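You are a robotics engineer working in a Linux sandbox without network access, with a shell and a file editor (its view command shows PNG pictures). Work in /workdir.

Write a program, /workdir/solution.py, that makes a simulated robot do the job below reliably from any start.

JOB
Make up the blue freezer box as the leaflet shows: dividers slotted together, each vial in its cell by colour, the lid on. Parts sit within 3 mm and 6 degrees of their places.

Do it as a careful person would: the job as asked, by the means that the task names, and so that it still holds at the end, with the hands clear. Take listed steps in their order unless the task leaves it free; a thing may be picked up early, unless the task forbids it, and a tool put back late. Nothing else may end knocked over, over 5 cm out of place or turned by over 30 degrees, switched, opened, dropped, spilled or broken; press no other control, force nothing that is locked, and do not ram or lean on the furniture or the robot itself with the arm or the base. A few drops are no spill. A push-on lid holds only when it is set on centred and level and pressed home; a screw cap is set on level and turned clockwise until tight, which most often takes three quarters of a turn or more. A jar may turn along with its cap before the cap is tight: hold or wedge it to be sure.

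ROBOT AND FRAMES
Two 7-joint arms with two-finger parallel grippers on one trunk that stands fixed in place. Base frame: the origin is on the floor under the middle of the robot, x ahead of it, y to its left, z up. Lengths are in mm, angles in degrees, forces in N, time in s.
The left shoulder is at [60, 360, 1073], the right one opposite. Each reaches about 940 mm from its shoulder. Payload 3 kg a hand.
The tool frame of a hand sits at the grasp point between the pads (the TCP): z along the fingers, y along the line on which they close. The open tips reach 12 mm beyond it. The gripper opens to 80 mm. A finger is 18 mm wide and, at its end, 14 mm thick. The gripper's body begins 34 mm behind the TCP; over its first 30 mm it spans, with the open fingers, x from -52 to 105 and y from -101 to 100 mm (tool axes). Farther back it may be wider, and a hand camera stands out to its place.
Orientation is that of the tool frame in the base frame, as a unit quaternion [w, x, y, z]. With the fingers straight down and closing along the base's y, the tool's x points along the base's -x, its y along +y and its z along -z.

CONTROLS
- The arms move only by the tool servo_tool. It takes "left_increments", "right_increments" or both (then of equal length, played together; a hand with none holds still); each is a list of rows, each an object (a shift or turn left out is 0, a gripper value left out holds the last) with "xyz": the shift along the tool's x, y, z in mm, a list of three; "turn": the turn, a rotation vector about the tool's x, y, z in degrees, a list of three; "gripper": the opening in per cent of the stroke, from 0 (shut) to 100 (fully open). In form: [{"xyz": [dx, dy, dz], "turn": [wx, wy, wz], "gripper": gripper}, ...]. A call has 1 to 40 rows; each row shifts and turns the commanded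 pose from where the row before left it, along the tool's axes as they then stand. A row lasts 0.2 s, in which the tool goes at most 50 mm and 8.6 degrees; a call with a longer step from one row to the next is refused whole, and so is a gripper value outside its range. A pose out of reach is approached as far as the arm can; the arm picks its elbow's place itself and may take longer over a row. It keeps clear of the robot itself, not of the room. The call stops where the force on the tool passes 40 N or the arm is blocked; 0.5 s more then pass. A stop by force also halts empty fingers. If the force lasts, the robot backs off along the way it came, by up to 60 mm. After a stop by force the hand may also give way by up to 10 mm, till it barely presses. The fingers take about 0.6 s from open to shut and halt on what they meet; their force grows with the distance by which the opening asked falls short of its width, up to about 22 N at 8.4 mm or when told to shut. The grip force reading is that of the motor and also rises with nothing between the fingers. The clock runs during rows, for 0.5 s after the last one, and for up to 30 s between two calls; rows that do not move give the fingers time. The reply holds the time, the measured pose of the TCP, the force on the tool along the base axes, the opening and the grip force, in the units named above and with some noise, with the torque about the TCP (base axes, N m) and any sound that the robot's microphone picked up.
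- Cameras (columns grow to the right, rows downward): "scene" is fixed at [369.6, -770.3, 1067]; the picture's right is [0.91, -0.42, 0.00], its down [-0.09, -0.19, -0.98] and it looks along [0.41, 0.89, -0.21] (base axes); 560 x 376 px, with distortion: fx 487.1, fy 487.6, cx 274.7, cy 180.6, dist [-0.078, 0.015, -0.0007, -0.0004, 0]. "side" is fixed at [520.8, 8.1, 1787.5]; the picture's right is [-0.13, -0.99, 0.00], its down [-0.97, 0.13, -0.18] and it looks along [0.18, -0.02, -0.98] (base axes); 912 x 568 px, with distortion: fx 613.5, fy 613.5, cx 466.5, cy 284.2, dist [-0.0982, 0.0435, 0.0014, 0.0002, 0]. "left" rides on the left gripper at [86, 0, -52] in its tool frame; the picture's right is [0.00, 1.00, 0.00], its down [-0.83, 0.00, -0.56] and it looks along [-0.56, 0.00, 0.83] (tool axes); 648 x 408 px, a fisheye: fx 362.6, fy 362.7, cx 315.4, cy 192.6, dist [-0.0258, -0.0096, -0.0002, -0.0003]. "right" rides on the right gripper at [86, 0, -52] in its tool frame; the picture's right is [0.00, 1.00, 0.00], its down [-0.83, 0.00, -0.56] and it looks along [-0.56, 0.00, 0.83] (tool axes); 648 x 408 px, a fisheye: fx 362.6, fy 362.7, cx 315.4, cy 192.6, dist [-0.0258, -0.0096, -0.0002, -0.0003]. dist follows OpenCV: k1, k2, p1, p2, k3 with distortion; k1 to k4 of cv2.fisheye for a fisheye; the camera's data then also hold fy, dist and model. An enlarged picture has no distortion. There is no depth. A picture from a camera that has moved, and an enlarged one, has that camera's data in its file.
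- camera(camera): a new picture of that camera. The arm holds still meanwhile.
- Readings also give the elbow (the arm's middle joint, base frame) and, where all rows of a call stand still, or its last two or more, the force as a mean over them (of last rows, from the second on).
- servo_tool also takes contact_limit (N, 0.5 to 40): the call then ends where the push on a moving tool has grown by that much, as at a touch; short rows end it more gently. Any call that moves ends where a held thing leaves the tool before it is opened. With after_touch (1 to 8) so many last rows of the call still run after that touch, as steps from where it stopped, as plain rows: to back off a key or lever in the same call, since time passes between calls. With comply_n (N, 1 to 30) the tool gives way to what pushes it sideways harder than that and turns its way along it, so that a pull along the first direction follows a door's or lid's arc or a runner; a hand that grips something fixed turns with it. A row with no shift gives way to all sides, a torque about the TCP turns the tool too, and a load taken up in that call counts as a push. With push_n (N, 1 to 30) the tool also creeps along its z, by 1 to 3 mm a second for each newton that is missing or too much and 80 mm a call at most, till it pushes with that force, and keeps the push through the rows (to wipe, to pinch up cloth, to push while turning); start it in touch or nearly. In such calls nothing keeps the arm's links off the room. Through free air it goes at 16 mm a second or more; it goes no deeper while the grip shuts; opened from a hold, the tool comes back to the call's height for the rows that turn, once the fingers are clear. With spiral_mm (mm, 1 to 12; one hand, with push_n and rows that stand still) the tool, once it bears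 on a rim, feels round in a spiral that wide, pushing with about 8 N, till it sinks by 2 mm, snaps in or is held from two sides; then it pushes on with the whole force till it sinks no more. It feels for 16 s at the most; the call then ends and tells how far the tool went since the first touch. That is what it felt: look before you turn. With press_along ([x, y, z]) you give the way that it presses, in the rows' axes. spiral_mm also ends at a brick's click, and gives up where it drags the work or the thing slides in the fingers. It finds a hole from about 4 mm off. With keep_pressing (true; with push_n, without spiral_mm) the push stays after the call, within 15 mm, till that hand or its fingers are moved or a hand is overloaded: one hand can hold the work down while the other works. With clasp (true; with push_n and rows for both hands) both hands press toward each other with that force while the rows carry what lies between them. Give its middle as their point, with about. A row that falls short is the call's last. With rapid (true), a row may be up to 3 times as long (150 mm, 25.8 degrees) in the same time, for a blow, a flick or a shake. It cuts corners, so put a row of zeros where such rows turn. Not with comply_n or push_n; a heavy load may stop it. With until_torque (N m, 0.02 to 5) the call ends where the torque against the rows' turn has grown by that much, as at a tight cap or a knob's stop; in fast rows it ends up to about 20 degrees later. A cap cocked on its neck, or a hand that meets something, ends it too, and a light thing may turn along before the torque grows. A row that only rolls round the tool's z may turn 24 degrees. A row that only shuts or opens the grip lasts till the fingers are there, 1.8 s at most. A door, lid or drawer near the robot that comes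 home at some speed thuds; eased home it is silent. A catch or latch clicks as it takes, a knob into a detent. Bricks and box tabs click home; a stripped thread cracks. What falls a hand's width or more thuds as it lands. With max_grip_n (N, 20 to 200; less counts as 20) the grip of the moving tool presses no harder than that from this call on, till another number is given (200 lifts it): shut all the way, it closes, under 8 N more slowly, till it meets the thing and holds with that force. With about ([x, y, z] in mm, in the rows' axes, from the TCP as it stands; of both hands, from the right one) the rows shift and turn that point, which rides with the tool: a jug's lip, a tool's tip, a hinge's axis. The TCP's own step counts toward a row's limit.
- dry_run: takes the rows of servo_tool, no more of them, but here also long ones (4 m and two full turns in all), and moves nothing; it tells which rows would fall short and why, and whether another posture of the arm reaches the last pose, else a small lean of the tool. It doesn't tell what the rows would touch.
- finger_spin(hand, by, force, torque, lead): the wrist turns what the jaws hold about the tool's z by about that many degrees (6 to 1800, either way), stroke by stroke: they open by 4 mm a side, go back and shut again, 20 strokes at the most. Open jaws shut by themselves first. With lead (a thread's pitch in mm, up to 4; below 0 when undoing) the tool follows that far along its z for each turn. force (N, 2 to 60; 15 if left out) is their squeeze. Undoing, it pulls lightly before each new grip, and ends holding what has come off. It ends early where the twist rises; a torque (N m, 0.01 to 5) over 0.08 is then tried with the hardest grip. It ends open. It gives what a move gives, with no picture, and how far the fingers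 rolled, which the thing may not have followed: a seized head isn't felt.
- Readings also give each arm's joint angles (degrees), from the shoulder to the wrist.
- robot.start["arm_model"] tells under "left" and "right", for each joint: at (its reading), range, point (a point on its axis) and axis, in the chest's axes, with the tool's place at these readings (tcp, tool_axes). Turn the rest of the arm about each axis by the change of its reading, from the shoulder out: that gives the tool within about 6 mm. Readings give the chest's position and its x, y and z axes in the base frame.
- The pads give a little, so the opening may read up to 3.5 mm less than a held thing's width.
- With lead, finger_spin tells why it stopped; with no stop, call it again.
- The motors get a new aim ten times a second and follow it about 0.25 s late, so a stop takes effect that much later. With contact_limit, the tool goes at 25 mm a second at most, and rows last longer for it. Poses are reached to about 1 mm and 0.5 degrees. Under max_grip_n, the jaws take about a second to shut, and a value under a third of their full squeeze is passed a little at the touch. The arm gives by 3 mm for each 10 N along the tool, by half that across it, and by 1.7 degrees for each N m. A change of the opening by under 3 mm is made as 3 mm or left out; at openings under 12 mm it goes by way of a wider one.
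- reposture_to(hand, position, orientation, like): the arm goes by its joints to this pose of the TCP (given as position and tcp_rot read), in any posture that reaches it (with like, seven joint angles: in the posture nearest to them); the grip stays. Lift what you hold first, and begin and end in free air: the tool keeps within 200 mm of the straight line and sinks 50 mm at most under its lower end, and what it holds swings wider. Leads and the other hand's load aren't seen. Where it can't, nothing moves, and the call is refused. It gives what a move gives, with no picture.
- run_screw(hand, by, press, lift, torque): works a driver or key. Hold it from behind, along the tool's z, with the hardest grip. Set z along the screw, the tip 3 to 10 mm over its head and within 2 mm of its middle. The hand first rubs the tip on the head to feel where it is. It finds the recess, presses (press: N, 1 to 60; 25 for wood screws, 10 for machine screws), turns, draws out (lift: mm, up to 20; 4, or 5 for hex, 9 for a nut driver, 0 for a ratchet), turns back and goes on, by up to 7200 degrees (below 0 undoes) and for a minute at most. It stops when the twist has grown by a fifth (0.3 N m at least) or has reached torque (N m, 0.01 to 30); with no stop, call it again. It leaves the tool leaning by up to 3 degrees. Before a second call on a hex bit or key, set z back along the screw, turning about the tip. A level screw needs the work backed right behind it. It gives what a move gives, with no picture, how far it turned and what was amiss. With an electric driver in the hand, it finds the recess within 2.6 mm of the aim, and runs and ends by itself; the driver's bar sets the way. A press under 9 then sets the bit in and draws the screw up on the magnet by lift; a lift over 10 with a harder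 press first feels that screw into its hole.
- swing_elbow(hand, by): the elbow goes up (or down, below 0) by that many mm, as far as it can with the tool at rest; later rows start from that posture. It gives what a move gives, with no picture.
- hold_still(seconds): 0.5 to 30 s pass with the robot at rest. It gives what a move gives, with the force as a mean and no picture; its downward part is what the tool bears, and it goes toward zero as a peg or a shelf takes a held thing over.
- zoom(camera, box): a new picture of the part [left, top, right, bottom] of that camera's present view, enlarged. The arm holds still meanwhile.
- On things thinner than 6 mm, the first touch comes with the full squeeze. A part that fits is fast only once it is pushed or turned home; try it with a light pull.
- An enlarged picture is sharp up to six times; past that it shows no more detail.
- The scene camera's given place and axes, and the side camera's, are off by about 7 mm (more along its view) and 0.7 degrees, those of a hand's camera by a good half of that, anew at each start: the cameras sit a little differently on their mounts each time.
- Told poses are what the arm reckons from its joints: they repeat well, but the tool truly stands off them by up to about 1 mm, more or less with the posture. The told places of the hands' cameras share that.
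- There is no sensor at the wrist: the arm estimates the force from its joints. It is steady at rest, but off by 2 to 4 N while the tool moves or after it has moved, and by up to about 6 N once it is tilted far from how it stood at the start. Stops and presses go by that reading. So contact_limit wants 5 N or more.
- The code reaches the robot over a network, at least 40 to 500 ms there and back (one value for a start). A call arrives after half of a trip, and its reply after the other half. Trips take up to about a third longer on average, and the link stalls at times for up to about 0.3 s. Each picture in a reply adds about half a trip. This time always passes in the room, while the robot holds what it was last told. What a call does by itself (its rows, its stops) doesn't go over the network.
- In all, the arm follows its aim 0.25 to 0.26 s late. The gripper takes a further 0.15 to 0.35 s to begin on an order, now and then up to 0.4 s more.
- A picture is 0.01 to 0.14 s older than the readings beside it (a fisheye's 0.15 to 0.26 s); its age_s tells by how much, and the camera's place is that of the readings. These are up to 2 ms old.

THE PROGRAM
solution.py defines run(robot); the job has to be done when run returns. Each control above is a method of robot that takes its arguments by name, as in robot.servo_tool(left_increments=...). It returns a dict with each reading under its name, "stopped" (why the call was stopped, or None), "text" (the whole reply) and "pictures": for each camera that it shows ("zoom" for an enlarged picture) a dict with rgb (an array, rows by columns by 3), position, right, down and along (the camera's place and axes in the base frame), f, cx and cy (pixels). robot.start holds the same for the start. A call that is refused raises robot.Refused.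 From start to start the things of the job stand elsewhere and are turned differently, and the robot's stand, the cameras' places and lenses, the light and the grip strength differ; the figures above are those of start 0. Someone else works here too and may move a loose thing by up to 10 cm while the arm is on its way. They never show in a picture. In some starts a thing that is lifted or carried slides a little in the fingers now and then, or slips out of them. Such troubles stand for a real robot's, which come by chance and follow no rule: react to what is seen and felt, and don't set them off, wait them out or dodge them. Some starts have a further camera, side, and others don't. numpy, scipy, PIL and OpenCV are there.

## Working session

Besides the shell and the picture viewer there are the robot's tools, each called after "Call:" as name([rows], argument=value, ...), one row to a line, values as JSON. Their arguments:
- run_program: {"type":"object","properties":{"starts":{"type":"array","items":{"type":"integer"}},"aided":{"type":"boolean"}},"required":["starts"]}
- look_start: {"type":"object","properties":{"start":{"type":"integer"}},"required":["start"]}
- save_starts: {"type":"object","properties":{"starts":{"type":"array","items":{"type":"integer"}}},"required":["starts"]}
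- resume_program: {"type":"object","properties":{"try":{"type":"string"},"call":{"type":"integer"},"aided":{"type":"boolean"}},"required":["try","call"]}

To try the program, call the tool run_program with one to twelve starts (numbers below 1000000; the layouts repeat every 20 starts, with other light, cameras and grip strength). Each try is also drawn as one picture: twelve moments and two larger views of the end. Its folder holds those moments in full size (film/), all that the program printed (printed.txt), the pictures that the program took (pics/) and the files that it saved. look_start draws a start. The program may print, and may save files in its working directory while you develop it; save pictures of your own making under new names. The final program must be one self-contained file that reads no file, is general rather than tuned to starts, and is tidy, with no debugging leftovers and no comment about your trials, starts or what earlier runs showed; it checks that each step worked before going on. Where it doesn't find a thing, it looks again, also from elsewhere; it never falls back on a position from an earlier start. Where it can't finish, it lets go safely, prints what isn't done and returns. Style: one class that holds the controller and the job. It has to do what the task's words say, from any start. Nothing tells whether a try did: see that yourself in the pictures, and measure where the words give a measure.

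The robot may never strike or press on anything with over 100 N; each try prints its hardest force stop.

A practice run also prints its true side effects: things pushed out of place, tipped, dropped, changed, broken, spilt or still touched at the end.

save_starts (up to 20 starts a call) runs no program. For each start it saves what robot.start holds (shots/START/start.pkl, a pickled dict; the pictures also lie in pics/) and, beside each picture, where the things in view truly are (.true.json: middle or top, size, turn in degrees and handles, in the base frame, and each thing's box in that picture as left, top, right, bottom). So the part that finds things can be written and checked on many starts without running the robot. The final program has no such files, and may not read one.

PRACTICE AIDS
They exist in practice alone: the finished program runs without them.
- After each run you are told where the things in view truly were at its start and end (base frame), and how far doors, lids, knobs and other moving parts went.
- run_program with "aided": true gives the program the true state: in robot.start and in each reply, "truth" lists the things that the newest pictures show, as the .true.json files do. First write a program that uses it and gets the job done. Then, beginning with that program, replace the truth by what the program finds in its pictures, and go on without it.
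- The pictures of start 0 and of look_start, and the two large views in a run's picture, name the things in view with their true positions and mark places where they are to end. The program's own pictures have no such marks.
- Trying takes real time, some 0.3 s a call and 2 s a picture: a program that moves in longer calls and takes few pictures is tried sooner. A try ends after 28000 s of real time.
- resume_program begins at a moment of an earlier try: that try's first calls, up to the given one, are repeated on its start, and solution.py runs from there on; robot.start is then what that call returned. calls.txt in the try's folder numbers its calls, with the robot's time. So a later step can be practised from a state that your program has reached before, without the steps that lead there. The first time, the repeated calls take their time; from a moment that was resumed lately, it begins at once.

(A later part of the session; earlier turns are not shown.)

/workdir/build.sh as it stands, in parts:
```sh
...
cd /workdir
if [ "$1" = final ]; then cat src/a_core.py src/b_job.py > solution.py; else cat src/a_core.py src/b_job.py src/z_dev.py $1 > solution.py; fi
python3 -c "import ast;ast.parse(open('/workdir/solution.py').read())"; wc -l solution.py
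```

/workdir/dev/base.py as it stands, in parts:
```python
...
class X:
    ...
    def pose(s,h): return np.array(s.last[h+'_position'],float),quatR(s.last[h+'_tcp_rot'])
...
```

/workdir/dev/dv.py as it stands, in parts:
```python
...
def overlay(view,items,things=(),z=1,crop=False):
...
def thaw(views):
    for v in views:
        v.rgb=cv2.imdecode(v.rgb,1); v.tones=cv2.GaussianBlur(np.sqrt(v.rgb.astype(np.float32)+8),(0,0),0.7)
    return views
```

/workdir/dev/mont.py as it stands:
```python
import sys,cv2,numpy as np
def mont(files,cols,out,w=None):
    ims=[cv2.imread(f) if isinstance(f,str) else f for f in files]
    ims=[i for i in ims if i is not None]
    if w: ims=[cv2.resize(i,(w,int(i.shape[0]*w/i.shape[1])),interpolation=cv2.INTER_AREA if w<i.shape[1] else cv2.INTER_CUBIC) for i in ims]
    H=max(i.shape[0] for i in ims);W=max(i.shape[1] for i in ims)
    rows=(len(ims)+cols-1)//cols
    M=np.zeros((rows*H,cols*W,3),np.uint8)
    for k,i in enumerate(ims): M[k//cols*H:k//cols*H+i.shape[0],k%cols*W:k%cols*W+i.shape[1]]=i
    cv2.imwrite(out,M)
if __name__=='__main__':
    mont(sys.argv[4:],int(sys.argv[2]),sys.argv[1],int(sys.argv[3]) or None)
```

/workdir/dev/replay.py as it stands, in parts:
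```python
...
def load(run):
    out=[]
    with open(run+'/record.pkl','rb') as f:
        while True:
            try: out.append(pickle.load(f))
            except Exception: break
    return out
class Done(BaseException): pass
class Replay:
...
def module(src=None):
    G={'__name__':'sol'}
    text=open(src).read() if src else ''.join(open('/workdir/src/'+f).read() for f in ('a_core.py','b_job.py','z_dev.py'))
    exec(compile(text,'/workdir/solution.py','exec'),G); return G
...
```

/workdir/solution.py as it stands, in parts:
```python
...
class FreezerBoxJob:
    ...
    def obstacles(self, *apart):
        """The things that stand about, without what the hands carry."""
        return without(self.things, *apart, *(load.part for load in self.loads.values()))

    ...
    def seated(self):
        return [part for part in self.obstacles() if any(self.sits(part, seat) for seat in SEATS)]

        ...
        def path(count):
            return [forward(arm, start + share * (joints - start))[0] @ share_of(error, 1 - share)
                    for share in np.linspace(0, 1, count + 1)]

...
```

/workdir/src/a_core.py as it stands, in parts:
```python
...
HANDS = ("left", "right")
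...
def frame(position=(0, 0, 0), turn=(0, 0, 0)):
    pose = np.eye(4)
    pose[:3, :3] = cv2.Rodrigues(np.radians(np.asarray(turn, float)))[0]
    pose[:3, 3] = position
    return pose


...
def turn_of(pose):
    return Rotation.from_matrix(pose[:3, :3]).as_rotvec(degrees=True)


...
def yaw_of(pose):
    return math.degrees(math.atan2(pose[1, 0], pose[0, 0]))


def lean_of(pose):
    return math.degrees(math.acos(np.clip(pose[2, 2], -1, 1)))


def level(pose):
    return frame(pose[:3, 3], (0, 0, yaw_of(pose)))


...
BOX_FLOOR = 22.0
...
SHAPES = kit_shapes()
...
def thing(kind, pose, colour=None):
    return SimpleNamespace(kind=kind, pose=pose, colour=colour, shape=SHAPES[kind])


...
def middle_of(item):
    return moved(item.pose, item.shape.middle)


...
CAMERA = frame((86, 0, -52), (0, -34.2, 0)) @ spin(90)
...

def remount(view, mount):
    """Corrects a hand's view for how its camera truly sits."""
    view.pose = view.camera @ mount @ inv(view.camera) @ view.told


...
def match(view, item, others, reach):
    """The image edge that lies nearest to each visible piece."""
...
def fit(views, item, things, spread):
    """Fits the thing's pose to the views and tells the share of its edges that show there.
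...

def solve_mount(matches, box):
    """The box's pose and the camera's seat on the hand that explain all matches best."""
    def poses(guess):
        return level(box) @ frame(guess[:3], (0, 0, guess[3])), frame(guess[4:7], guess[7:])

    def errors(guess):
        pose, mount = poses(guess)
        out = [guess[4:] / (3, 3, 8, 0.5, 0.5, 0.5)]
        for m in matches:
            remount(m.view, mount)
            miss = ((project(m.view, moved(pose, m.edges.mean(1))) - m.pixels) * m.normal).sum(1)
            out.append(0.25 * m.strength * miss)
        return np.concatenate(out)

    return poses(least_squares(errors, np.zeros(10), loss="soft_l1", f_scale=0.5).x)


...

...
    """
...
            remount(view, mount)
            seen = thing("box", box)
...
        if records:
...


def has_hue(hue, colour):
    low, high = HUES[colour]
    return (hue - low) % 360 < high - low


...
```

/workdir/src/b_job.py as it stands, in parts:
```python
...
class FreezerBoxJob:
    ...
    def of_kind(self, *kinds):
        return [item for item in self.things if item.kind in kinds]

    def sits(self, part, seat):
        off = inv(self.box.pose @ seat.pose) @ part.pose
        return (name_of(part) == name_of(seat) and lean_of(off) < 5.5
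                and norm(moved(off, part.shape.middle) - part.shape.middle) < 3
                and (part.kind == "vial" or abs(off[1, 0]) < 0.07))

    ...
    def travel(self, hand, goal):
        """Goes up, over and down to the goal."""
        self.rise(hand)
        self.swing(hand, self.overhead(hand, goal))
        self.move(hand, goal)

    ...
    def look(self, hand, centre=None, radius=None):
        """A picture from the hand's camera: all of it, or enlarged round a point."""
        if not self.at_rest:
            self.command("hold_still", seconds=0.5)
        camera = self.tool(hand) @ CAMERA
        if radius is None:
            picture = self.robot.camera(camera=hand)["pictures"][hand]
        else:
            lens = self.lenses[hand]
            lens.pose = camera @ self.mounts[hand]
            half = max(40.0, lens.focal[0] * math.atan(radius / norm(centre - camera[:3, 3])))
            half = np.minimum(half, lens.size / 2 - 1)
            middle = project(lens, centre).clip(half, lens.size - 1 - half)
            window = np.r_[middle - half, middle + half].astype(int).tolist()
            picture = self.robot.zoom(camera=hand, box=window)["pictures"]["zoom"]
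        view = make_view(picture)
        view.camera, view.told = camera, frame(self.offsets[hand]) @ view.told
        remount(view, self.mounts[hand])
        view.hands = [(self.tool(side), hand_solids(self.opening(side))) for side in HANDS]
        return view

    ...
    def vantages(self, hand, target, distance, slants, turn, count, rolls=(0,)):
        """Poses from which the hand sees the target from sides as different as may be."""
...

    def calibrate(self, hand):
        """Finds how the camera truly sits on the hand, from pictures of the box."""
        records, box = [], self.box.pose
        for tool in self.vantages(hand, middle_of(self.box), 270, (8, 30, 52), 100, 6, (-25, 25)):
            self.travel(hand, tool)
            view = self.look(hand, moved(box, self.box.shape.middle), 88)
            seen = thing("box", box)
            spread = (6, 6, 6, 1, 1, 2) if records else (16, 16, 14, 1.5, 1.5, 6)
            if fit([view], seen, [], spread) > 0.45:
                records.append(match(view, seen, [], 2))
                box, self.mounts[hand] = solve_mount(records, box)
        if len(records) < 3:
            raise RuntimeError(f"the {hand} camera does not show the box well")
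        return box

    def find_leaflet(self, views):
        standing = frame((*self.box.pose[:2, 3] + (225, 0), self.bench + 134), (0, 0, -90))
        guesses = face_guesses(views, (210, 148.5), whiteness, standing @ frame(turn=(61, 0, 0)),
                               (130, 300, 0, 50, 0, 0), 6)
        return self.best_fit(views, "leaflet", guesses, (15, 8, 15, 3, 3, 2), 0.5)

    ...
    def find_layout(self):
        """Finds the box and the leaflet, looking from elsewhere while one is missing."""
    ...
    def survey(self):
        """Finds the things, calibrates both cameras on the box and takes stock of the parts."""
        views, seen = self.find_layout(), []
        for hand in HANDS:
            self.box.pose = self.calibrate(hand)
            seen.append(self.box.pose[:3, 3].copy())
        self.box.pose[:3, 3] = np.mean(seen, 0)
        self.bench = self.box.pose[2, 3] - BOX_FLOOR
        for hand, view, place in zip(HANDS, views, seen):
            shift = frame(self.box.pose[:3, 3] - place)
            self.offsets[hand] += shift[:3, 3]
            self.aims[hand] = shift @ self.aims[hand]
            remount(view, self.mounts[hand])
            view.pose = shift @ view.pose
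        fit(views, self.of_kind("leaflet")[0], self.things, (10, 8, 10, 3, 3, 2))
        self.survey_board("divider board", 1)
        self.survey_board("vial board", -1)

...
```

View /tmp/m.png

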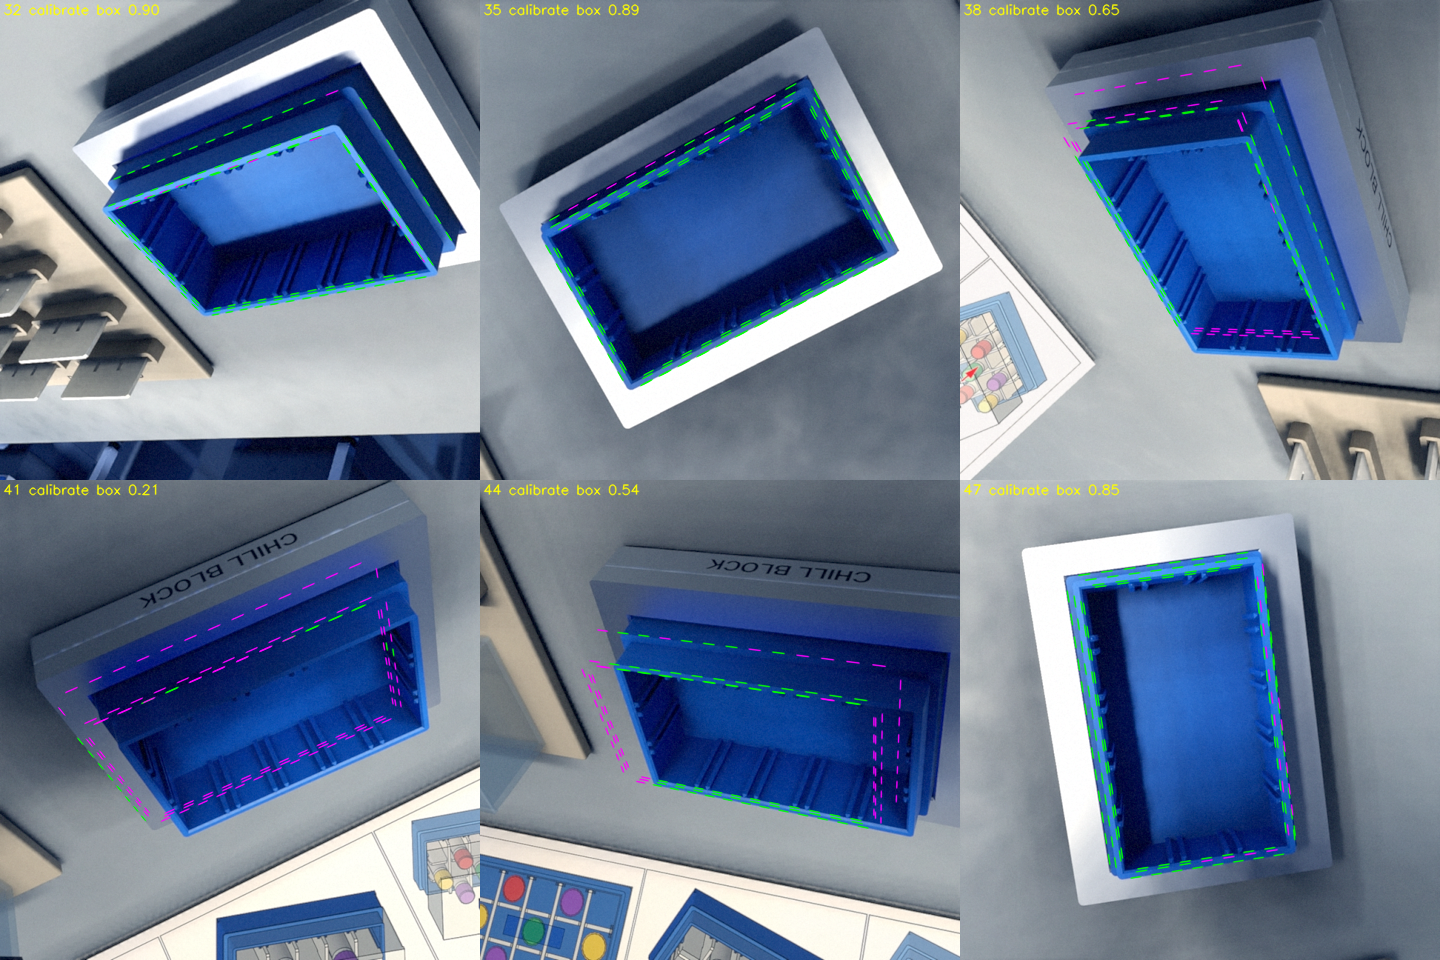

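```bash
cd /workdir; python3 - <<'EOF'
p='src/a_core.py'; s=open(p).read()
s=s.replace('''def has_hue(hue, colour):''','''def settle_mount(views, box):
    """Fits the box in each view and solves for the mount, until all that show it agree on it.

    Gives the box's pose, the mount and the number of views that bear them out.
    """
    mount, records = np.eye(4), {}
    for spread in ((22, 22, 16, 1.5, 1.5, 5), (12, 12, 10, 1.5, 1.5, 3), (3, 3, 3, 0.7, 0.7, 1)):
        for number, view in enumerate(views):
            remount(view, mount)
            seen = thing("box", box)
            records.pop(number, None)
            if fit([view], seen, [], spread) > 0.68:
                records[number] = match(view, seen, [], 2)
        if records:
            box, mount = solve_mount(records.values(), box)
    return box, mount, len(records)


def has_hue(hue, colour):''')
open(p,'w').write(s)
EOF
cat > dev/t27.py <<'EOF'
"""collects the calibration views of recorded runs"""
from replay import *
import io,contextlib
from types import SimpleNamespace
for run in sorted(glob.glob('/workdir/runs/'+sys.argv[1]+'*'))[int(sys.argv[2])::2]:
    G=module(run+'/solution.py'); R=Replay(run); got=[]; first={}
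    def hook(views,item,things,q,caller):
        if caller=='calibrate': got.append(views[0])
        if caller=='find_box' and q>first.get('q',0): first.update(q=q,pose=item.pose)
        if len(got)==12: raise Done()
    G['_LOG'].hook=hook
    try:
        with contextlib.redirect_stdout(io.StringIO()): G['run'](R)
    except Done: pass
    T=[t for n,a,r in R.rec for t in (r.get('truth') or []) if t['name']=='freezer box']
    slim=[SimpleNamespace(**{**vars(v),'tones':None,'rgb':cv2.imencode('.png',v.rgb)[1]}) for v in got]
    pickle.dump(dict(views=slim,box=first['pose'],truth=T[0] if T else None),open('/workdir/dev/data/cal_'+os.path.basename(run)+'.pkl','wb'))
    print(run,len(got),T[0]['centre'] if T else None,flush=True)
EOF
cd dev; (python3 t27.py 01[456] 0 > /tmp/a.txt 2>&1 &); python3 t27.py 01[456] 1 >/tmp/b.txt 2>&1; sleep 15; cat /tmp/a.txt /tmp/b.txt | sort | cut -c15-100 | awk '{printf "%s; ", $0}'
```

```text
014_start10 9 [818.0, 150.0, 775.0]; 014_start18 10 [818.0, 50.0, 775.0]; 014_start3 11 [818.0, -50.0, 775.0]; 014_start4 12 [668.0, 100.0, 775.0]; 015_start20 12 [768.0, 0.0, 775.0]; 015_start21 12 [618.0, 50.0, 775.0]; 015_start22 12 [718.0, 100.0, 775.0]; 015_start25 12 [668.0, 100.0, 775.0]; 015_start26 12 [668.0, 0.0, 775.0]; 015_start27 12 [768.0, -50.0, 775.0]; 015_start29 12 [718.0, -50.0, 775.0]; 015_start31 11 [768.0, 100.0, 775.0]; 015_start32 11 [768.0, 150.0, 775.0]; 015_start34 12 [718.0, 0.0, 775.0]; 015_start35 12 [668.0, 50.0, 775.0]; 015_start37 12 [718.0, 100.0, 775.0]; 016_start40 12 [768.0, 0.0, 775.0]; 016_start41 12 [618.0, 50.0, 775.0]; 016_start42 12 [718.0, 100.0, 775.0]; 016_start44 12 [668.0, 100.0, 775.0]; 016_start46 12 [668.0, 0.0, 775.0]; 016_start49 12 [718.0, -50.0, 775.0]; 016_start51 12 [768.0, 100.0, 775.0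]; 016_start58 12 [818.0, 50.0, 775.0]; 
```

```bash
cd /workdir; cat > dev/t28.py <<'EOF'
from dv import *
rng=np.random.default_rng(1)
for f in sorted(glob.glob('data/cal_*.pkl'))[int(sys.argv[1])::2]:
    d=pickle.load(open(f,'rb')); V=thaw(d['views']); line=f[9:-4]; t0=time.time()
    for i in (0,1):
        W=[v for v in V if norm(v.camera-v.hands[i][0]@CAMERA)<1]
        start=d['box'] if len(sys.argv)<3 else frame(rng.normal(0,6,3))@d['box']
        box,mount,n=settle_mount(W,start)
        err=box[:3,3]-(*d['truth']['centre'][:2],762)
        line+=f' | {n}/{len(W)} e{err.round(1)} {yaw_of(box):.1f} m{mount[:3,3].round(0)} {turn_of(mount).round(1)}'
    print(line,f'{time.time()-t0:.0f}s',flush=True)
EOF
cd dev; (python3 t28.py 0 > /tmp/a.txt 2>&1 &); python3 t28.py 1 >/tmp/b.txt 2>&1; sleep 15; cat /tmp/a.txt /tmp/b.txt | sort | sed 's/  */ /g' | cut -c1-200
```

```text
014_start10 | 6/6 e[-0.5 0.5 0.6] -89.7 m[ 3. 5. -17.] [-0.1 -0.1 0.3] | 3/3 e[0.1 1.2 2.4] -90.0 m[-1. -1. -7.] [-0.4 0.1 0.3] 8s
014_start18 | 5/5 e[ 0.4 0.7 -3.8] -90.2 m[ 5. -1. -14.] [ 0.1 0.2 -0. ] | 5/5 e[ 0.9 -1.5 0.9] -89.8 m[2. 0. 2.] [ 0.3 0. -0.4] 8s
014_start3 | 5/5 e[ 0.6 0.6 -3. ] -89.8 m[ 0. 0. 10.] [0.1 0.1 0.1] | 6/6 e[-0.4 0.9 0.5] -89.9 m[ 1. 1. -0.] [ 0.5 -0.1 -0.4] 10s
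014_start4 | 6/6 e[-0. -0.5 0.3] -90.2 m[ 1. -4. -11.] [-0.1 -0.1 -0.3] | 6/6 e[0.6 1.3 0.6] -89.8 m[-4. -1. -5.] [0.2 0. 0.1] 11s
015_start20 | 6/6 e[0.5 0.4 0.5] -90.0 m[ 1. 6. -3.] [-0.2 -0.2 0.1] | 6/6 e[-0.1 -0.6 1. ] -90.0 m[-2. 1. -6.] [ 0.1 -0.3 0.5] 10s
015_start21 | 6/6 e[0.2 0.2 0.3] -90.0 m[ 1. -1. 1.] [ 0.3 -0.3 0.2] | 6/6 e[-0.7 0.2 1. ] -90.2 m[ 0. -1. -0.] [-0.6 0.1 0.1] 13s
015_start22 | 6/6 e[-0.3 0.8 0.1] -89.9 m[ 2. -1. -7.] [0.5 0.1 0. ] | 6/6 e[0.6 0.5 0.6] -90.2 m[-1. 3. 4.] [ 0.3 -0.6 -0.1] 7s
015_start25 | 6/6 e[-1.6 -0.2 -0.2] -90.0 m[ 4. -1. -4.] [-0.1 -0.1 -0.1] | 6/6 e[0.2 1.1 1.3] -89.9 m[ 1. -1. -5.] [-0. -0.1 0.1] 14s
015_start26 | 6/6 e[-0.4 0.1 0.7] -90.1 m[-1. -2. -6.] [-0. -0.1 0.2] | 6/6 e[ 2.2 0.3 -0.2] -92.4 m[ 7. -1. -5.] [-0.2 -0.9 1.8] 7s
015_start27 | 6/6 e[-0.1 0.2 0.7] -90.0 m[ 3. 1. -2.] [ 0.1 0. -0.1] | 6/6 e[1.3 0.8 1.4] -90.3 m[ 3. -2. -2.] [-0. -0.3 -0.4] 10s
015_start29 | 6/6 e[0.2 0.1 0.5] -90.0 m[-4. -2. -5.] [ 0.1 -0.2 -0.1] | 6/6 e[-0.8 0.8 0.5] -89.8 m[-2. -4. -4.] [ 0.3 -0. 0.4] 11s
015_start31 | 6/6 e[0.3 0.3 0.4] -90.1 m[ 1. -5. -5.] [ 0. -0.3 -0.3] | 5/5 e[ 0.4 -1.1 -4.2] -89.6 m[ 0. -0. -2.] [-0. 0.1 0.1] 6s
015_start32 | 6/6 e[-0.7 0.5 0.5] -89.8 m[ 0. 4. -12.] [-0.2 0.1 -0.3] | 5/5 e[-0. 0.7 -2. ] -89.9 m[ 2. -1. -9.] [-0.2 0. -0.4] 12s
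015_start34 | 6/6 e[0.1 0.9 0.7] -90.1 m[ 1. -1. -10.] [-0.1 0.1 -0.1] | 6/6 e[0.7 0.4 1.1] -89.9 m[-2. 2. -1.] [0.1 0.4 0.4] 10s
015_start35 | 6/6 e[-1. -0.9 1. ] -89.9 m[ 0. 3. -3.] [ 0.1 0.2 -0.4] | 6/6 e[-0.4 -0.2 1.5] -90.0 m[-0. -3. 9.] [-0.1 0. -0.1] 10s
015_start37 | 6/6 e[-1.1 0.5 0.8] -90.0 m[ 2. -0. -1.] [-0.6 0. -0.1] | 6/6 e[-0.7 -1.8 1.4] -89.8 m[ 1. 1. -2.] [0.1 0.5 0.3] 9s
016_start40 | 6/6 e[-0.6 -0.1 1.4] -90.0 m[-1. -0. -3.] [0. 0. 0.] | 6/6 e[ 2.2 -0.9 0.4] -89.5 m[-8. -2. 1.] [ 0.1 0.5 -0. ] 9s
016_start41 | 6/6 e[ 0.7 -0.7 0.6] -89.6 m[-3. -3. -4.] [-0.4 -0. -0. ] | 6/6 e[-1.1 0. 0.4] -89.9 m[ 0. -3. 3.] [-0.4 0.3 0.3] 13s
016_start42 | 6/6 e[ 0.1 0.6 -0.9] -89.8 m[-3. 1. 3.] [-0.2 0.1 0.3] | 6/6 e[-0. 1.6 1.8] -89.9 m[ 3. 2. -2.] [-0.1 -0.2 0.2] 7s
016_start44 | 6/6 e[ 0.3 -0.1 0.5] -90.1 m[ 1. -3. -1.] [-0.1 -0.1 0.2] | 6/6 e[-0.9 0.4 1.5] -90.0 m[-3. -3. -2.] [0.1 0.1 0.3] 10s
016_start45 | 6/6 e[0.4 0.2 0.2] -89.9 m[ 1. -3. -0.] [ 0.3 0.4 -0.3] | 6/6 e[ 0. -0.8 1.6] -89.9 m[0. 1. 0.] [-0.2 -0.3 -0. ] 11s
016_start46 | 6/6 e[-1.3 0.2 -0.6] -90.0 m[-1. 3. -9.] [-0. -0.2 0.2] | 6/6 e[0.4 0.1 0.9] -90.0 m[ 1. -1. 2.] [-0.1 -0. -0. ] 11s
016_start47 | 6/6 e[ 0.1 -0.1 0.7] -89.9 m[4. 1. 6.] [0.1 0.1 0.1] | 6/6 e[0.2 0.9 1.2] -89.8 m[-5. 1. 0.] [-0. 0.7 -0.1] 10s
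016_start49 | 6/6 e[ 0.7 -0.2 0.3] -89.9 m[ 2. 1. -3.] [-0.1 0.3 0.1] | 6/6 e[-0.2 1.6 0.8] -90.3 m[ 3. 4. -1.] [ 0.3 -0.3 0.6] 11s
016_start50 | 6/6 e[-0. 0.2 -0.1] -90.0 m[-3. -2. -7.] [-0.1 0.2 0.3] | 6/6 e[ 0.2 -1.7 2.3] -90.1 m[-2. 2. -4.] [-0.4 0.1 -0.4] 11s
016_start51 | 6/6 e[-0.8 -0.1 0.5] -90.0 m[ 1. -2. -8.] [-0.4 -0.4 -0.2] | 6/6 e[ 0.5 -0.3 0.9] -89.8 m[-2. 1. -3.] [-0.2 -0. -0.2] 8s
016_start54 | 6/6 e[-0.1 0.1 0.4] -90.0 m[ 1. -0. -10.] [ 0. 0.1 -0. ] | 6/6 e[ 0.5 -0.8 1. ] -90.0 m[ 3. 1. -7.] [-0.1 -0. -0.1] 12s
016_start58 | 6/6 e[-0.6 -0.1 -0.4] -89.9 m[2. 3. 2.] [-0.2 0.1 0.3] | 6/6 e[-0.7 1.3 0.7] -89.9 m[2. 0. 5.] [ 0.3 0.2 -0.1] 5s
```

```bash
cd /workdir/dev; cat > t29.py <<'EOF'
from dv import *
import a_core
d=pickle.load(open(f'data/cal_{sys.argv[1]}.pkl','rb')); V=thaw(d['views']); i=int(sys.argv[2])
W=[v for v in V if norm(v.camera-v.hands[i][0]@CAMERA)<1]
f0=a_core.fit; ims=[]
def f(views,item,things,spread):
    q=f0(views,item,things,spread); print(f'{q:.2f}',item.pose[:3,3],f'{yaw_of(item.pose):.1f} {lean_of(item.pose):.1f}')
    ims.append(overlay(views[0],[item],z=0.6)); return q
a_core.fit=f
print(settle_mount(W,d['box'])[1])
mont(ims[:6]+ims[12:],6,'/tmp/m.png')
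EOF
python3 t29.py 015_start26 1
```

```text
0.78 [672.04   5.85 759.05] -90.6 0.3
0.88 [670.56   2.73 756.34] -90.2 0.5
0.73 [673.99   1.72 757.32] -90.3 0.4
0.89 [670.3   -1.31 756.68] -90.3 0.4
0.81 [675.31  -2.48 759.14] -90.5 0.3
0.83 [668.15  -1.61 756.77] -90.5 1.5
0.76 [670.47   0.97 761.51] -92.3 0.6
0.87 [669.77   0.32 761.15] -92.0 0.7
0.73 [670.39   0.58 761.27] -92.3 0.6
0.89 [669.85   1.   761.41] -92.2 0.7
0.81 [670.88  -0.19 761.63] -92.3 1.0
0.83 [669.65   0.27 761.59] -92.3 2.0
0.76 [670.56   0.83 761.61] -92.3 0.4
0.88 [669.66   0.31 761.15] -92.0 0.5
0.73 [670.33   0.47 761.44] -92.3 0.4
0.88 [669.91   1.08 761.42] -92.1 0.3
0.80 [670.84  -0.21 761.66] -92.3 0.9
0.75 [670.46   0.2  761.32] -92.3 0.4
[[ 1.   -0.03 -0.02  6.87]
 [ 0.03  1.    0.   -1.46]
 [ 0.02 -0.    1.   -4.86]
 [ 0.    0.    0.    1.  ]]
```

```bash
cd /workdir/dev; cat > t30.py <<'EOF'
"""per-view box poses (camera frame) for all calibrations -> cache"""
from dv import *
out={}
for f in sorted(glob.glob('data/cal_*.pkl'))[int(sys.argv[1])::2]:
    d=pickle.load(open(f,'rb')); V=thaw(d['views'])
    for i in (0,1):
        W=[v for v in V if norm(v.camera-v.hands[i][0]@CAMERA)<1]; R=[]
        for v in W:
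            remount(v,np.eye(4)); seen=thing('box',d['box']); q=fit([v],seen,[],(22,22,16,1.5,1.5,5)); q=fit([v],seen,[],(3,3,3,1.5,1.5,1))
            R.append((q,v.camera,v.told,inv(v.pose)@seen.pose))
        out[f[9:-4],i]=(R,d['box'],d['truth']['centre'])
pickle.dump(out,open(f'/tmp/rel{sys.argv[1]}.pkl','wb'))
EOF
(python3 t30.py 0 &); python3 t30.py 1; sleep 8
cat > t31.py <<'EOF'
from dv import *
D={**pickle.load(open('/tmp/rel0.pkl','rb')),**pickle.load(open('/tmp/rel1.pkl','rb'))}
print('q<0.68:',[(k,round(r[0],2)) for k,(R,_,_) in D.items() for r in R if r[0]<0.68])
mid=frame((0,0,27))
def solve(R,box,sig,prior,loss):
    def poses(g): return level(box)@frame(g[:3],(0,0,g[3])),frame(g[4:7],g[7:])
    def errors(g):
        pose,mount=poses(g); out=[g[4:]/prior]
        for q,cam,told,rel in R:
            p=inv(cam@mount@inv(cam)@told)@pose@mid; m=rel@mid
            out.append(np.r_[(p-m)[:3,3],turn_of(p@inv(m))]/sig)
        return np.concatenate(out)
    r=least_squares(errors,np.zeros(10),loss=loss,f_scale=1.5)
    return *poses(r.x),r.fun[6:].reshape(-1,6)*sig
for sig,prior in (((.4,.4,1.2,.4,.4,.15),(3,3,8,.4,.4,.4)),((.5,.5,.8,.3,.3,.2),(3,3,7,.3,.3,.3)),((.3,.3,.6,.25,.25,.12),(3,3,7,.3,.3,.3))):
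    E=[];RS=[];M=[]
    for k,(R,box,c) in D.items():
        R=[r for r in R if r[0]>0.68]
        b,m,res=solve(R,box,np.array(sig),np.array(prior),'soft_l1')
        E.append(np.r_[b[:3,3]-(*c[:2],762),yaw_of(b)+90]); RS.append(res); M.append(np.r_[m[:3,3],turn_of(m)])
    E=np.array(E); RS=np.vstack(RS)
    print(sig,'mean',E.mean(0),'sd',E.std(0),'max',np.abs(E-E.mean(0)).max(0),'\n  res mean',RS.mean(0),'sd',RS.std(0),'max',np.abs(RS).max(0),'\n  mount',np.mean(M,0),np.std(M,0))
    print('  worst',[(k,E[i].round(1).tolist()) for i,k in enumerate(D) if abs(E[i,2]-.6)>2 or abs(E[i,3])>.45])
EOF
python3 t31.py
```

```text
q<0.68: []
(0.4, 0.4, 1.2, 0.4, 0.4, 0.15) mean [0.02 0.16 0.41 0.03] sd [0.72 0.74 1.19 0.15] max [2.3  1.93 4.39 0.43] 
  res mean [ 0.   -0.   -0.01 -0.01  0.    0.  ] sd [0.19 0.18 0.3  0.21 0.31 0.07] max [1.14 1.23 0.99 1.   1.98 0.34] 
  mount [ 0.35 -0.08 -2.95 -0.02 -0.    0.03] [2.11 2.26 5.15 0.23 0.21 0.22]
  worst [(('014_start3', 0), [0.5, 0.5, -2.4, 0.1]), (('015_start32', 1), [0.0, 0.7, -2.7, -0.0]), (('014_start18', 0), [0.4, 0.7, -4.0, -0.1]), (('015_start31', 1), [0.3, -1.1, -3.9, 0.5])]
(0.5, 0.5, 0.8, 0.3, 0.3, 0.2) mean [0.   0.17 0.45 0.02] sd [0.71 0.73 1.22 0.17] max [2.31 1.92 4.68 0.43] 
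  res mean [ 0.   -0.   -0.   -0.01  0.    0.  ] sd [0.19 0.18 0.28 0.21 0.31 0.08] max [1.14 1.23 0.98 1.   2.02 0.34] 
  mount [ 0.38 -0.06 -2.99 -0.02 -0.01  0.03] [2.19 2.3  5.13 0.23 0.2  0.2 ]
  worst [(('014_start3', 0), [0.4, 0.4, -2.2, 0.1]), (('015_start32', 1), [-0.0, 0.7, -2.9, -0.1]), (('014_start18', 0), [0.4, 0.7, -4.2, -0.2]), (('015_start31', 1), [0.2, -0.9, -3.9, 0.5])]
(0.3, 0.3, 0.6, 0.25, 0.25, 0.12) mean [0.01 0.16 0.45 0.02] sd [0.71 0.74 1.23 0.16] max [2.32 1.93 4.74 0.43] 
  res mean [-0.   -0.   -0.   -0.01  0.    0.  ] sd [0.19 0.18 0.29 0.21 0.3  0.07] max [1.15 1.28 1.   0.99 1.96 0.34] 
  mount [ 0.4  -0.07 -2.99 -0.03 -0.01  0.04] [2.21 2.34 5.14 0.24 0.22 0.22]
  worst [(('014_start3', 0), [0.5, 0.4, -2.2, 0.1]), (('015_start32', 1), [-0.0, 0.7, -2.9, -0.1]), (('014_start18', 0), [0.4, 0.7, -4.3, -0.2]), (('015_start31', 1), [0.3, -1.0, -4.0, 0.4])]
```

```bash
cd /workdir; python3 - <<'EOF'
p='src/a_core.py'; s=open(p).read()
a=s.index('def solve_mount('); b=s.index('def has_hue(')
s=s[:a]+'''def calibration(sightings, box):
    """The box's pose, each camera's seat on its hand and each hand's offset from its readings.

    They best explain the sightings: for each hand, views with the box's pose as seen in them.
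    """
    middle = frame(SHAPES["box"].middle)

    def unpack(guess):
        hands = dict(zip(HANDS, guess[4:].reshape(2, 3, 3)))
        return (level(box) @ frame(guess[:3], (0, 0, guess[3])),
                {hand: frame(*hands[hand][:2]) for hand in HANDS},
                {hand: hands[hand][2] for hand in HANDS})

    def errors(guess):
        pose, mounts, offsets = unpack(guess)
        out = [guess[4:] / np.tile((3, 3, 7, 0.3, 0.3, 0.3, 0.8, 0.8, 0.5), 2)]
        for hand in HANDS:
            for view, seen in sightings[hand]:
                camera = frame(offsets[hand]) @ remounted(view, mounts[hand])
                due, found = inv(camera) @ pose @ middle, inv(view.pose) @ seen @ middle
                out += [(due - found)[:3, 3] / (0.4, 0.4, 0.8),
                        turn_of(due @ inv(found)) / (0.4, 0.4, 0.15)]
        return np.concatenate(out)

    return unpack(least_squares(errors, np.zeros(22), loss="soft_l1", f_scale=1.5).x)


'''+s[b:]
s=s.replace('''def remount(view, mount):
    """Corrects a hand's view for how its camera truly sits."""
    view.pose = view.camera @ mount @ inv(view.camera) @ view.told
''','''def remounted(view, mount):
    """The pose of a hand's view, corrected for how its camera truly sits."""
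    return view.camera @ mount @ inv(view.camera) @ view.told
''')
open(p,'w').write(s)
EOF
cd dev; cat > t31.py <<'EOF'
from dv import *
D={**pickle.load(open('/tmp/rel0.pkl','rb')),**pickle.load(open('/tmp/rel1.pkl','rb'))}
E=[];O=[];t0=time.time()
for run in sorted({k[0] for k in D}):
    S={h:[(SimpleNamespace(camera=c,told=t,pose=t),t@rel) for q,c,t,rel in D[run,i][0]] for i,h in enumerate(HANDS)}
    b,m,o=calibration(S,D[run,0][1]); c=D[run,0][2]
    E.append(np.r_[b[:3,3]-(*c[:2],762),yaw_of(b)+90]); O+=list(o.values())
E=np.array(E); print(E.mean(0),E.std(0),np.abs(E-E.mean(0)).max(0),np.std(O,0),np.abs(O).max(0),time.time()-t0); print(E[:,2])
EOF
python3 t31.py
```

```text
[0.02 0.18 0.57 0.02] [0.43 0.47 0.51 0.1 ] [0.93 0.93 2.08 0.24] [0.53 0.51 0.25] [1.31 1.05 0.88] 7.156763553619385
[ 0.62 -1.51  0.58  0.39  0.72  0.62  0.31  0.57  0.39  1.34  0.62  0.08  0.34  0.89  1.14  1.01  1.18  0.51  0.41  1.    0.86  0.17  0.89  0.51  0.85  0.51  0.76  0.22]
```

```bash
cd /workdir; python3 - <<'EOF'
p='src/b_job.py'; s=open(p).read()
a=s.index('    def calibrate(self'); b=s.index('    def find_leaflet(self')
s=s[:a]+'''    def sight_box(self, hand):
        """Views of the box from all round, each with the box's pose as it shows there."""
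        sightings, centre = [], middle_of(self.box)
        for tool in self.vantages(hand, centre, 270, (8, 30, 52), 100, 6, (-25, 25)):
            self.travel(hand, tool)
            view, seen = self.look(hand, centre, 92), thing("box", self.box.pose)
            fit([view], seen, [], (22, 22, 16, 1.5, 1.5, 5))
            if fit([view], seen, [], (3, 3, 3, 1.5, 1.5, 1)) > 0.65:
                sightings.append((view, seen.pose))
        if len(sightings) < 3:
            raise RuntimeError(f"the {hand} camera does not show the box well")
        return sightings

    def calibrate(self):
        """Finds how the cameras truly sit on the hands, from pictures of the box."""
        self.box.pose, self.mounts, offsets = calibration(
            {hand: self.sight_box(hand) for hand in HANDS}, self.box.pose)
        self.bench = self.box.pose[2, 3] - BOX_FLOOR
        for hand in HANDS:
            self.offsets[hand] += offsets[hand]
            self.aims[hand] = frame(offsets[hand]) @ self.aims[hand]

'''+s[b:]
a=s.index('        views, seen = self.find_layout(), []'); b=s.index('        fit(views, self.of_kind("leaflet")[0]')
s=s[:a]+'''        views = self.find_layout()
        self.calibrate()
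        for hand, view in zip(HANDS, views):
            view.pose = remounted(view, self.mounts[hand])
'''+s[b:]
s=s.replace("        remount(view, self.mounts[hand])\n        view.hands","        view.pose = remounted(view, self.mounts[hand])\n        view.hands")
open(p,'w').write(s)
EOF
grep -n "remount(" src/*.py; for r in 45 46 47 49 50 51 54 58 44; do echo "== $r"; grep -n -E "^(Trying|Giving|INJECT)|UNKNOWN" runs/016_start$r/log.txt | cut -c1-130 | uniq -f1 -c | head -9; done
```

```text
== 45
      1 101:INJECT long divider
      1 102:Trying again: the long divider slipped from the fingers.
      1 197:Giving up: no way to bring a long divider to its seat.
== 46
      1 141:INJECT long divider
      1 142:Trying again: the long divider slipped from the fingers.
      1 314:INJECT short divider
      1 315:Trying again: the short divider slipped from the fingers.
      1 472:INJECT vial
      1 473:Trying again: the purple vial slipped from the fingers.
      1 531:INJECT vial
      1 532:Trying again: the green vial slipped from the fingers.
      1 557:Giving up: no way to bring a green vial to its seat.
== 47
      1 265:INJECT short divider
      1 266:Trying again: the short divider slipped from the fingers.
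      1 398:INJECT vial
      1 399:Trying again: the green vial slipped from the fingers.
      1 414:   [360] UNKNOWN green vial at (900.0, -183.0, 748.0) tilt 89 off 161
      1 426:   [372] UNKNOWN green vial at (900.0, -183.0, 748.0) tilt 89 off 161
      1 437:   [384] UNKNOWN green vial at (900.0, -183.0, 748.0) tilt 89 off 161
      1 488:   [456] UNKNOWN green vial at (900.0, -183.0, 748.0) tilt 89 off 161
      1 500:   [468] UNKNOWN green vial at (900.0, -183.0, 748.0) tilt 89 off 163
== 49
      1 320:INJECT short divider
      1 321:Trying again: the short divider slipped from the fingers.
      1 342:   [302] UNKNOWN short divider at (718.0, -17.0, 782.0) tilt 0 off 22
      1 353:Trying again: the fingers did not get hold of the short divider.
      1 497:Giving up: no way to bring a green vial to its seat.
== 50
      1 84:INJECT long divider
      1 85:Trying again: the long divider slipped from the fingers.
      1 149:   [101] UNKNOWN long divider at (831.0, 154.0, 785.0) tilt 72 off 249
     12 206:Trying again: the long divider sticks above its seat.
      1 741:Giving up: the long divider would not go in.
== 51
      1 107:INJECT long divider
      1 108:Trying again: the long divider slipped from the fingers.
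     12 228:Trying again: the long divider sticks above its seat.
      1 762:Giving up: the long divider would not go in.
== 54
      1 94:INJECT long divider
      1 95:Trying again: the long divider slipped from the fingers.
      1 283:INJECT short divider
      1 284:Trying again: the short divider slipped from the fingers.
      1 364:INJECT short divider
      1 365:Trying again: the short divider slipped from the fingers.
      1 418:   [354] UNKNOWN short divider at (678.0, 230.0, 770.0) tilt 0 off 106
      1 419:Giving up: no way to bring a short divider to its seat.
== 58
      1 84:INJECT long divider
      1 85:Trying again: the long divider slipped from the fingers.
      1 143:INJECT long divider
      1 144:Trying again: the long divider slipped from the fingers.
      1 279:Giving up: no way to bring a long divider to its seat.
== 44
      1 96:INJECT long divider
      1 97:Trying again: the long divider slipped from the fingers.
      1 255:INJECT short divider
      1 256:Trying again: the short divider slipped from the fingers.
      1 398:INJECT short divider
      1 399:Trying again: the short divider slipped from the fingers.
      1 512:INJECT short divider
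      1 513:Trying again: the short divider slipped from the fingers.
      1 675:Trying again: the short divider sticks above its seat.
```

```bash
cd /workdir; grep -E "fit (find_vials|take_stock).*(green|board)" runs/016_start49/log.txt | awk '{print}' | sort -t= -k3 -r | head -12 | cut -c1-170; tail -12 runs/016_start49/log.txt | cut -c1-170; cat dev/plan_all.py
```

```text
   [72] fit find_vials green vial n=4 q=0.81 at [ 596.8  -325.24  748.17] yaw 175.7 lean 89.7 d [ 0.25  0.42 -1.06] [ 3.15 -0.26 -0.01]
   [72] fit find_vials green vial n=4 q=0.81 at [ 596.46 -325.38  747.91] yaw 159.3 lean 89.2 d [ 0.05 -0.07 -0.82] [-26.63  -0.8   -0.06]
   [72] fit find_vials green vial n=4 q=0.80 at [ 596.69 -325.13  748.41] yaw -176.7 lean 89.9 d [ 0.14  0.85 -0.6 ] [33.02 -0.14 -0.02]
   [327] fit take_stock  divider board n=4 q=0.78 at [689.1  181.3  739.92] yaw -76.5 lean 0.0 d [-0.4  -1.06 -0.19] [ 0.01 -0.01  0.51]
   [302] fit take_stock  divider board n=4 q=0.77 at [690.22 181.15 740.11] yaw -77.0 lean 0.0 d [ 0.28  1.36 -0.1 ] [ 0.02  0.02 -0.52]
   [60] fit take_stock  divider board n=4 q=0.64 at [688.83 181.1  740.2 ] yaw -76.5 lean 0.0 d [-0.23  0.07 -0.14] [ 0.   -0.01 -0.03]
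   [72] fit take_stock  vial board n=4 q=0.64 at [ 698.09 -279.85  740.27] yaw -90.1 lean 0.0 d [ 0.12  0.01 -0.13] [0.01 0.01 0.04]
   [72] fit find_vials green vial n=4 q=0.54 at [ 487.99 -331.91  752.43] yaw -160.4 lean 94.5 d [ 0.57 -0.59  0.89] [19.4   4.58  0.05]
   [72] fit find_vials green vial n=4 q=0.51 at [ 486.41 -322.71  757.7 ] yaw -179.7 lean 99.8 d [ 0.37 -0.32 -0.22] [-0.62  9.83 -0.  ]
   [72] fit find_vials green vial n=4 q=0.36 at [ 498.72 -354.45  763.06] yaw -130.5 lean 104.5 d [-0.63  0.86  0.31] [20.76 14.81  0.01]
   [72] fit find_vials green vial n=4 q=0.35 at [ 588.69 -353.61  749.27] yaw -42.5 lean 91.4 d [ 0.76 -1.41 -2.08] [-26.04   1.43  -0.11]
   [72] fit find_vials green vial n=4 q=0.35 at [ 587.42 -290.69  750.2 ] yaw 53.9 lean 91.5 d [-0.06  1.7  -0.35] [24.84  1.61 -0.18]
   [388] t=573.1 servo right [740.0, -70.7, 821.1] w 28.1 F [-0.2, 0.7, 0.1]  
   [389] t=575.2 servo right [739.5, -71.0, 901.9] w 28.1 F [0.6, -0.6, 0.9]  
   [392] fit follow_box  box n=2 q=0.80 at [717.35 -49.63 763.08] yaw -90.2 lean 0.0 d [ 0.06 -0.11 -0.01] [-0.01 -0.01 -0.13]
   [392] fit look_at_box  box n=1 q=0.91 at [717.59 -49.57 763.04] yaw -90.1 lean 0.0 d [-0.08  0.26 -0.04] [-0.03 -0.04  0.14]
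   [392] fit look_at_box  box n=1 q=0.89 at [717.25 -49.87 763.41] yaw -90.2 lean 0.0 d [ 0.25 -0.09  0.33] [-0.01  0.01 -0.04]
   [392] fit set_in purple vial n=2 q=0.75 at [738.32 -71.91 762.21] yaw 29.8 lean 0.8 d [-0.4   1.2  -0.87] [-0.23  0.75 -0.  ]
Giving up: no way to bring a green vial to its seat.
   [393] t=609.7 repos left [430.3, 413.2, 1069.4] w 79.9 F [1.1, 0.0, -1.7]  
   [394] t=610.6 servo right [739.3, -71.2, 929.0] w 28.1 F [-0.1, -0.3, -0.9]  
   [395] t=613.5 repos right [429.7, -413.8, 1071.2] w 28.1 F [0.8, 0.4, 0.6]  
Not in place: green vial, yellow vial, yellow vial, purple vial, red vial, lid.
real 983 cpu 127 sim 613.5
"""offline planner check on truth"""
import sys,io,contextlib
from replay import module
from dv import *
G=module(); globals().update({k:G[k] for k in ('thing','SEATS','FreezerBoxJob','HANDLING','GRASPS')})
BOX={0:(768,0),1:(618,50),16:(618,50),2:(718,100),17:(718,100),19:(718,100),3:(818,-50),4:(668,100),5:(668,100),6:(668,0),13:(668,0),7:(768,-50),8:(768,-50),9:(718,-50),10:(818,150),11:(768,100),12:(768,150),14:(718,0),15:(668,50),18:(818,50)}
def world(s,heading=180):
    st=pickle.load(open(f'/workdir/shots/{s}/start.pkl','rb'))
    job=FreezerBoxJob(SimpleNamespace(start=st)); job.bench=740
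    job.box=thing('box',frame((*BOX[s],762),(0,0,-90)))
    job.things=[job.box,thing('leaflet',frame((BOX[s][0]+235,BOX[s][1],875),(0,0,-90))@frame(turn=(61,0,0)))]
    T=truth(s)
    for t in T:
        n,c,y=t['name'],t['centre'],t['yaw']
        if n.endswith('board'): job.things.append(thing(n,frame((*c[:2],740),(0,0,y))))
        elif n.endswith('divider'): job.things.append(thing(n,frame((*c[:2],750),(0,0,y))))
        elif n=='box lid': job.things.append(thing('lid',frame((*c[:2],750),(0,0,y)),'blue'))
        elif n.endswith('vial'):
            job.things.append(thing('vial',frame(c,(0,0,heading))@frame(turn=(0,t['tilt'],0))@frame((0,0,-31)),n.split()[0]))
    return job
def desc(p): return f"{p.hand[0]}{lean_of(p.tool@FINGERS_DOWN):.0f}"+(f"/{lean_of(p.put.tool@FINGERS_DOWN):.0f}g{p.put.gap:.0f}" if hasattr(p,'put') else '')+f"c{p.cost:.1f}"
if __name__=='__main__':
  for s in map(int,sys.argv[1:]):
    job=world(s); out=[]; t0=time.time()
    # lying vials: pick the heading that is free of the boards
    for v in job.of_kind('vial'):
        if lean_of(v.pose)>45:
            c=moved(v.pose,(0,0,31)); l=lean_of(v.pose)
            opts=[frame(c,(0,0,h))@frame(turn=(0,l,0))@frame((0,0,-31)) for h in range(0,360,15)]
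            ok=[p for p in opts if clearance(moved(p,[(0,0,z) for z in range(0,63,6)]),job.obstacles(v),-1e9,8)>-1] or opts
            v.pose=ok[np.random.default_rng(s).integers(len(ok))]; out.append(f'[{v.colour} lies {np.degrees(np.arctan2(v.pose[1,2],v.pose[0,2])):.0f}]')
    for seat in SEATS:
        goal=job.box.pose@seat.pose; parts=job.loose(seat)
        if not parts: out.append('-'); job.things.append(thing(seat.kind,goal,seat.colour)); continue
        t=time.time(); p=job.plan_fetch(parts,goal)
        if p is None: out.append(seat.kind[:2]+':NONE'); parts[0].pose=goal; continue
        direct=hasattr(p,'put') and norm((p.put.tool@inv(p.grasp.pose)-goal)[:3,3])<1
        out.append(seat.kind[:2]+':'+('' if direct else 'RELAY ')+desc(p)+(f'({time.time()-t:.0f}s)' if time.time()-t>4 else '')); p.part.pose=goal
    print(s,BOX[s],' '.join(out),f'{time.time()-t0:.0f}s',flush=True)
```

```bash
cd /workdir/dev; cat > state.py <<'EOF'
"""state(run, call): the job's state at that call of a recorded run, rebuilt in the present source"""
from dv import *
import replay,io,contextlib
def state(run,call=10**9,until=None):
    run=glob.glob('/workdir/runs/'+run+'*')[0]; cache=f'/tmp/state_{os.path.basename(run)}_{call}.pkl'
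    if not os.path.exists(cache):
        O=replay.module(run+'/solution.py'); R=replay.Replay(run,call); views=[]
        def hook(v,item,things,q,caller):
            if len(v)>=3: views[:]=v
        O['_LOG'].hook=hook
        try:
            with contextlib.redirect_stdout(io.StringIO()): O['run'](R)
        except replay.Done: pass
        j=O['_LOG'].job
        T={}
        for n,a,r in R.rec[:R.i]:
            for t in r.get('truth') or []: T.setdefault(t['name'],[]).append(t)
        pickle.dump(dict(start=R.start,things=[(t.kind,t.pose,t.colour) for t in j.things],bench=j.bench,readings=j.readings,views=views,truth=O['_LOG'].truth,mounts=j.mounts),open(cache,'wb'))
    d=pickle.load(open(cache,'rb')); G=replay.module()
    job=G['FreezerBoxJob'](SimpleNamespace(start=d['start'])); job.things=[G['thing'](*t) for t in d['things']]
    job.box=job.things[0]; job.bench=d['bench']; job.readings=d['readings']; job.mounts=d['mounts']
    return G,job,d
if __name__=='__main__':
    for r in sys.argv[1:]:
        G,job,d=state(*([r] if ':' not in r else [r.split(':')[0],int(r.split(':')[1])]))
        print(r,[(G['name_of'](t),G['middle_of'](t).round().astype(int).tolist(),round(lean_of(t.pose))) for t in job.obstacles(*job.seated())])
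EOF
(python3 state.py 016_start49 016_start45 016_start58 > /tmp/a.txt 2>&1 &) ; python3 state.py 016_start46 016_start54 016_start47 > /tmp/b.txt 2>&1; sleep 20; cat /tmp/a.txt /tmp/b.txt | cut -c1-900
```

```text
016_start49 [('box', [717, -50, 793], 0), ('leaflet', [956, 9, 882], 60), ('divider board', [689, 181, 750], 0), ('vial board', [698, -280, 750], 0), ('yellow vial', [670, -320, 805], 2), ('red vial', [668, -282, 804], 1), ('purple vial', [629, -301, 804], 1), ('yellow vial', [629, -261, 805], 2), ('yellow vial', [589, -325, 749], 90), ('green vial', [542, -322, 749], 89), ('lid', [749, -256, 809], 1)]
016_start45 [('box', [668, 100, 793], 0), ('leaflet', [873, 42, 883], 58), ('divider board', [648, 340, 750], 0), ('short divider', [604, 288, 781], 1), ('short divider', [592, 378, 781], 0), ('short divider', [645, 293, 781], 1), ('short divider', [632, 383, 781], 0), ('vial board', [648, -124, 751], 0), ('yellow vial', [581, -108, 805], 1), ('red vial', [620, -126, 805], 1), ('purple vial', [583, -149, 805], 1), ('green vial', [586, -189, 805], 2), ('purple vial', [618, -86, 805], 1), ('yellow vial', [537, -217, 795], 1), ('red vial', [594, 16, 750], 87), ('lid', [701, -122, 808], 0), ('long divider', [773, 270, 744], 107)]
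016_start58 [('box', [817, 52, 792], 0), ('leaflet', [1063, 44, 873], 61), ('divider board', [802, 281, 750], 0), ('short divider', [778, 217, 780], 0), ('short divider', [736, 297, 780], 1), ('short divider', [814, 236, 780], 1), ('short divider', [772, 316, 779], 0), ('vial board', [797, -180, 750], 0), ('red vial', [769, -180, 805], 2), ('red vial', [731, -119, 805], 1), ('purple vial', [731, -200, 805], 1), ('purple vial', [769, -139, 805], 2), ('yellow vial', [769, -220, 805], 2), ('yellow vial', [731, -160, 805], 1), ('green vial', [686, -222, 795], 1), ('lid', [861, -161, 808], 0), ('long divider', [806, 52, 799], 0)]
016_start46 [('box', [667, 1, 793], 0), ('leaflet', [891, 2, 881], 60), ('divider board', [629, 236, 750], 0), ('vial board', [661, -232, 750], 0), ('yellow vial', [597, -209, 804], 2), ('purple vial', [594, -249, 805], 1), ('red vial', [631, -97, 749], 100), ('yellow vial', [498, -251, 749], 89), ('lid', [714, -235, 808], 0), ('green vial', [684, -118, 748], 89)]
016_start54 [('box', [718, -3, 792], 0), ('leaflet', [939, 41, 882], 59), ('divider board', [670, 230, 751], 0), ('vial board', [695, -231, 751], 0), ('red vial', [667, -230, 805], 2), ('purple vial', [628, -249, 805], 1), ('purple vial', [669, -190, 805], 0), ('yellow vial', [599, -307, 805], 1), ('yellow vial', [630, -208, 804], 1), ('red vial', [649, -129, 794], 1), ('green vial', [652, -372, 749], 89), ('lid', [751, -220, 808], 1), ('short divider', [580, 278, 747], 62)]
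016_start47 [('box', [768, -48, 792], 0), ('leaflet', [982, -144, 882], 59), ('divider board', [742, 182, 750], 0), ('vial board', [747, -282, 750], 0), ('yellow vial', [713, -316, 805], 1), ('red vial', [719, -278, 805], 1), ('yellow vial', [683, -253, 805], 2), ('purple vial', [678, -291, 805], 1), ('lid', [798, -287, 809], 1)]
```

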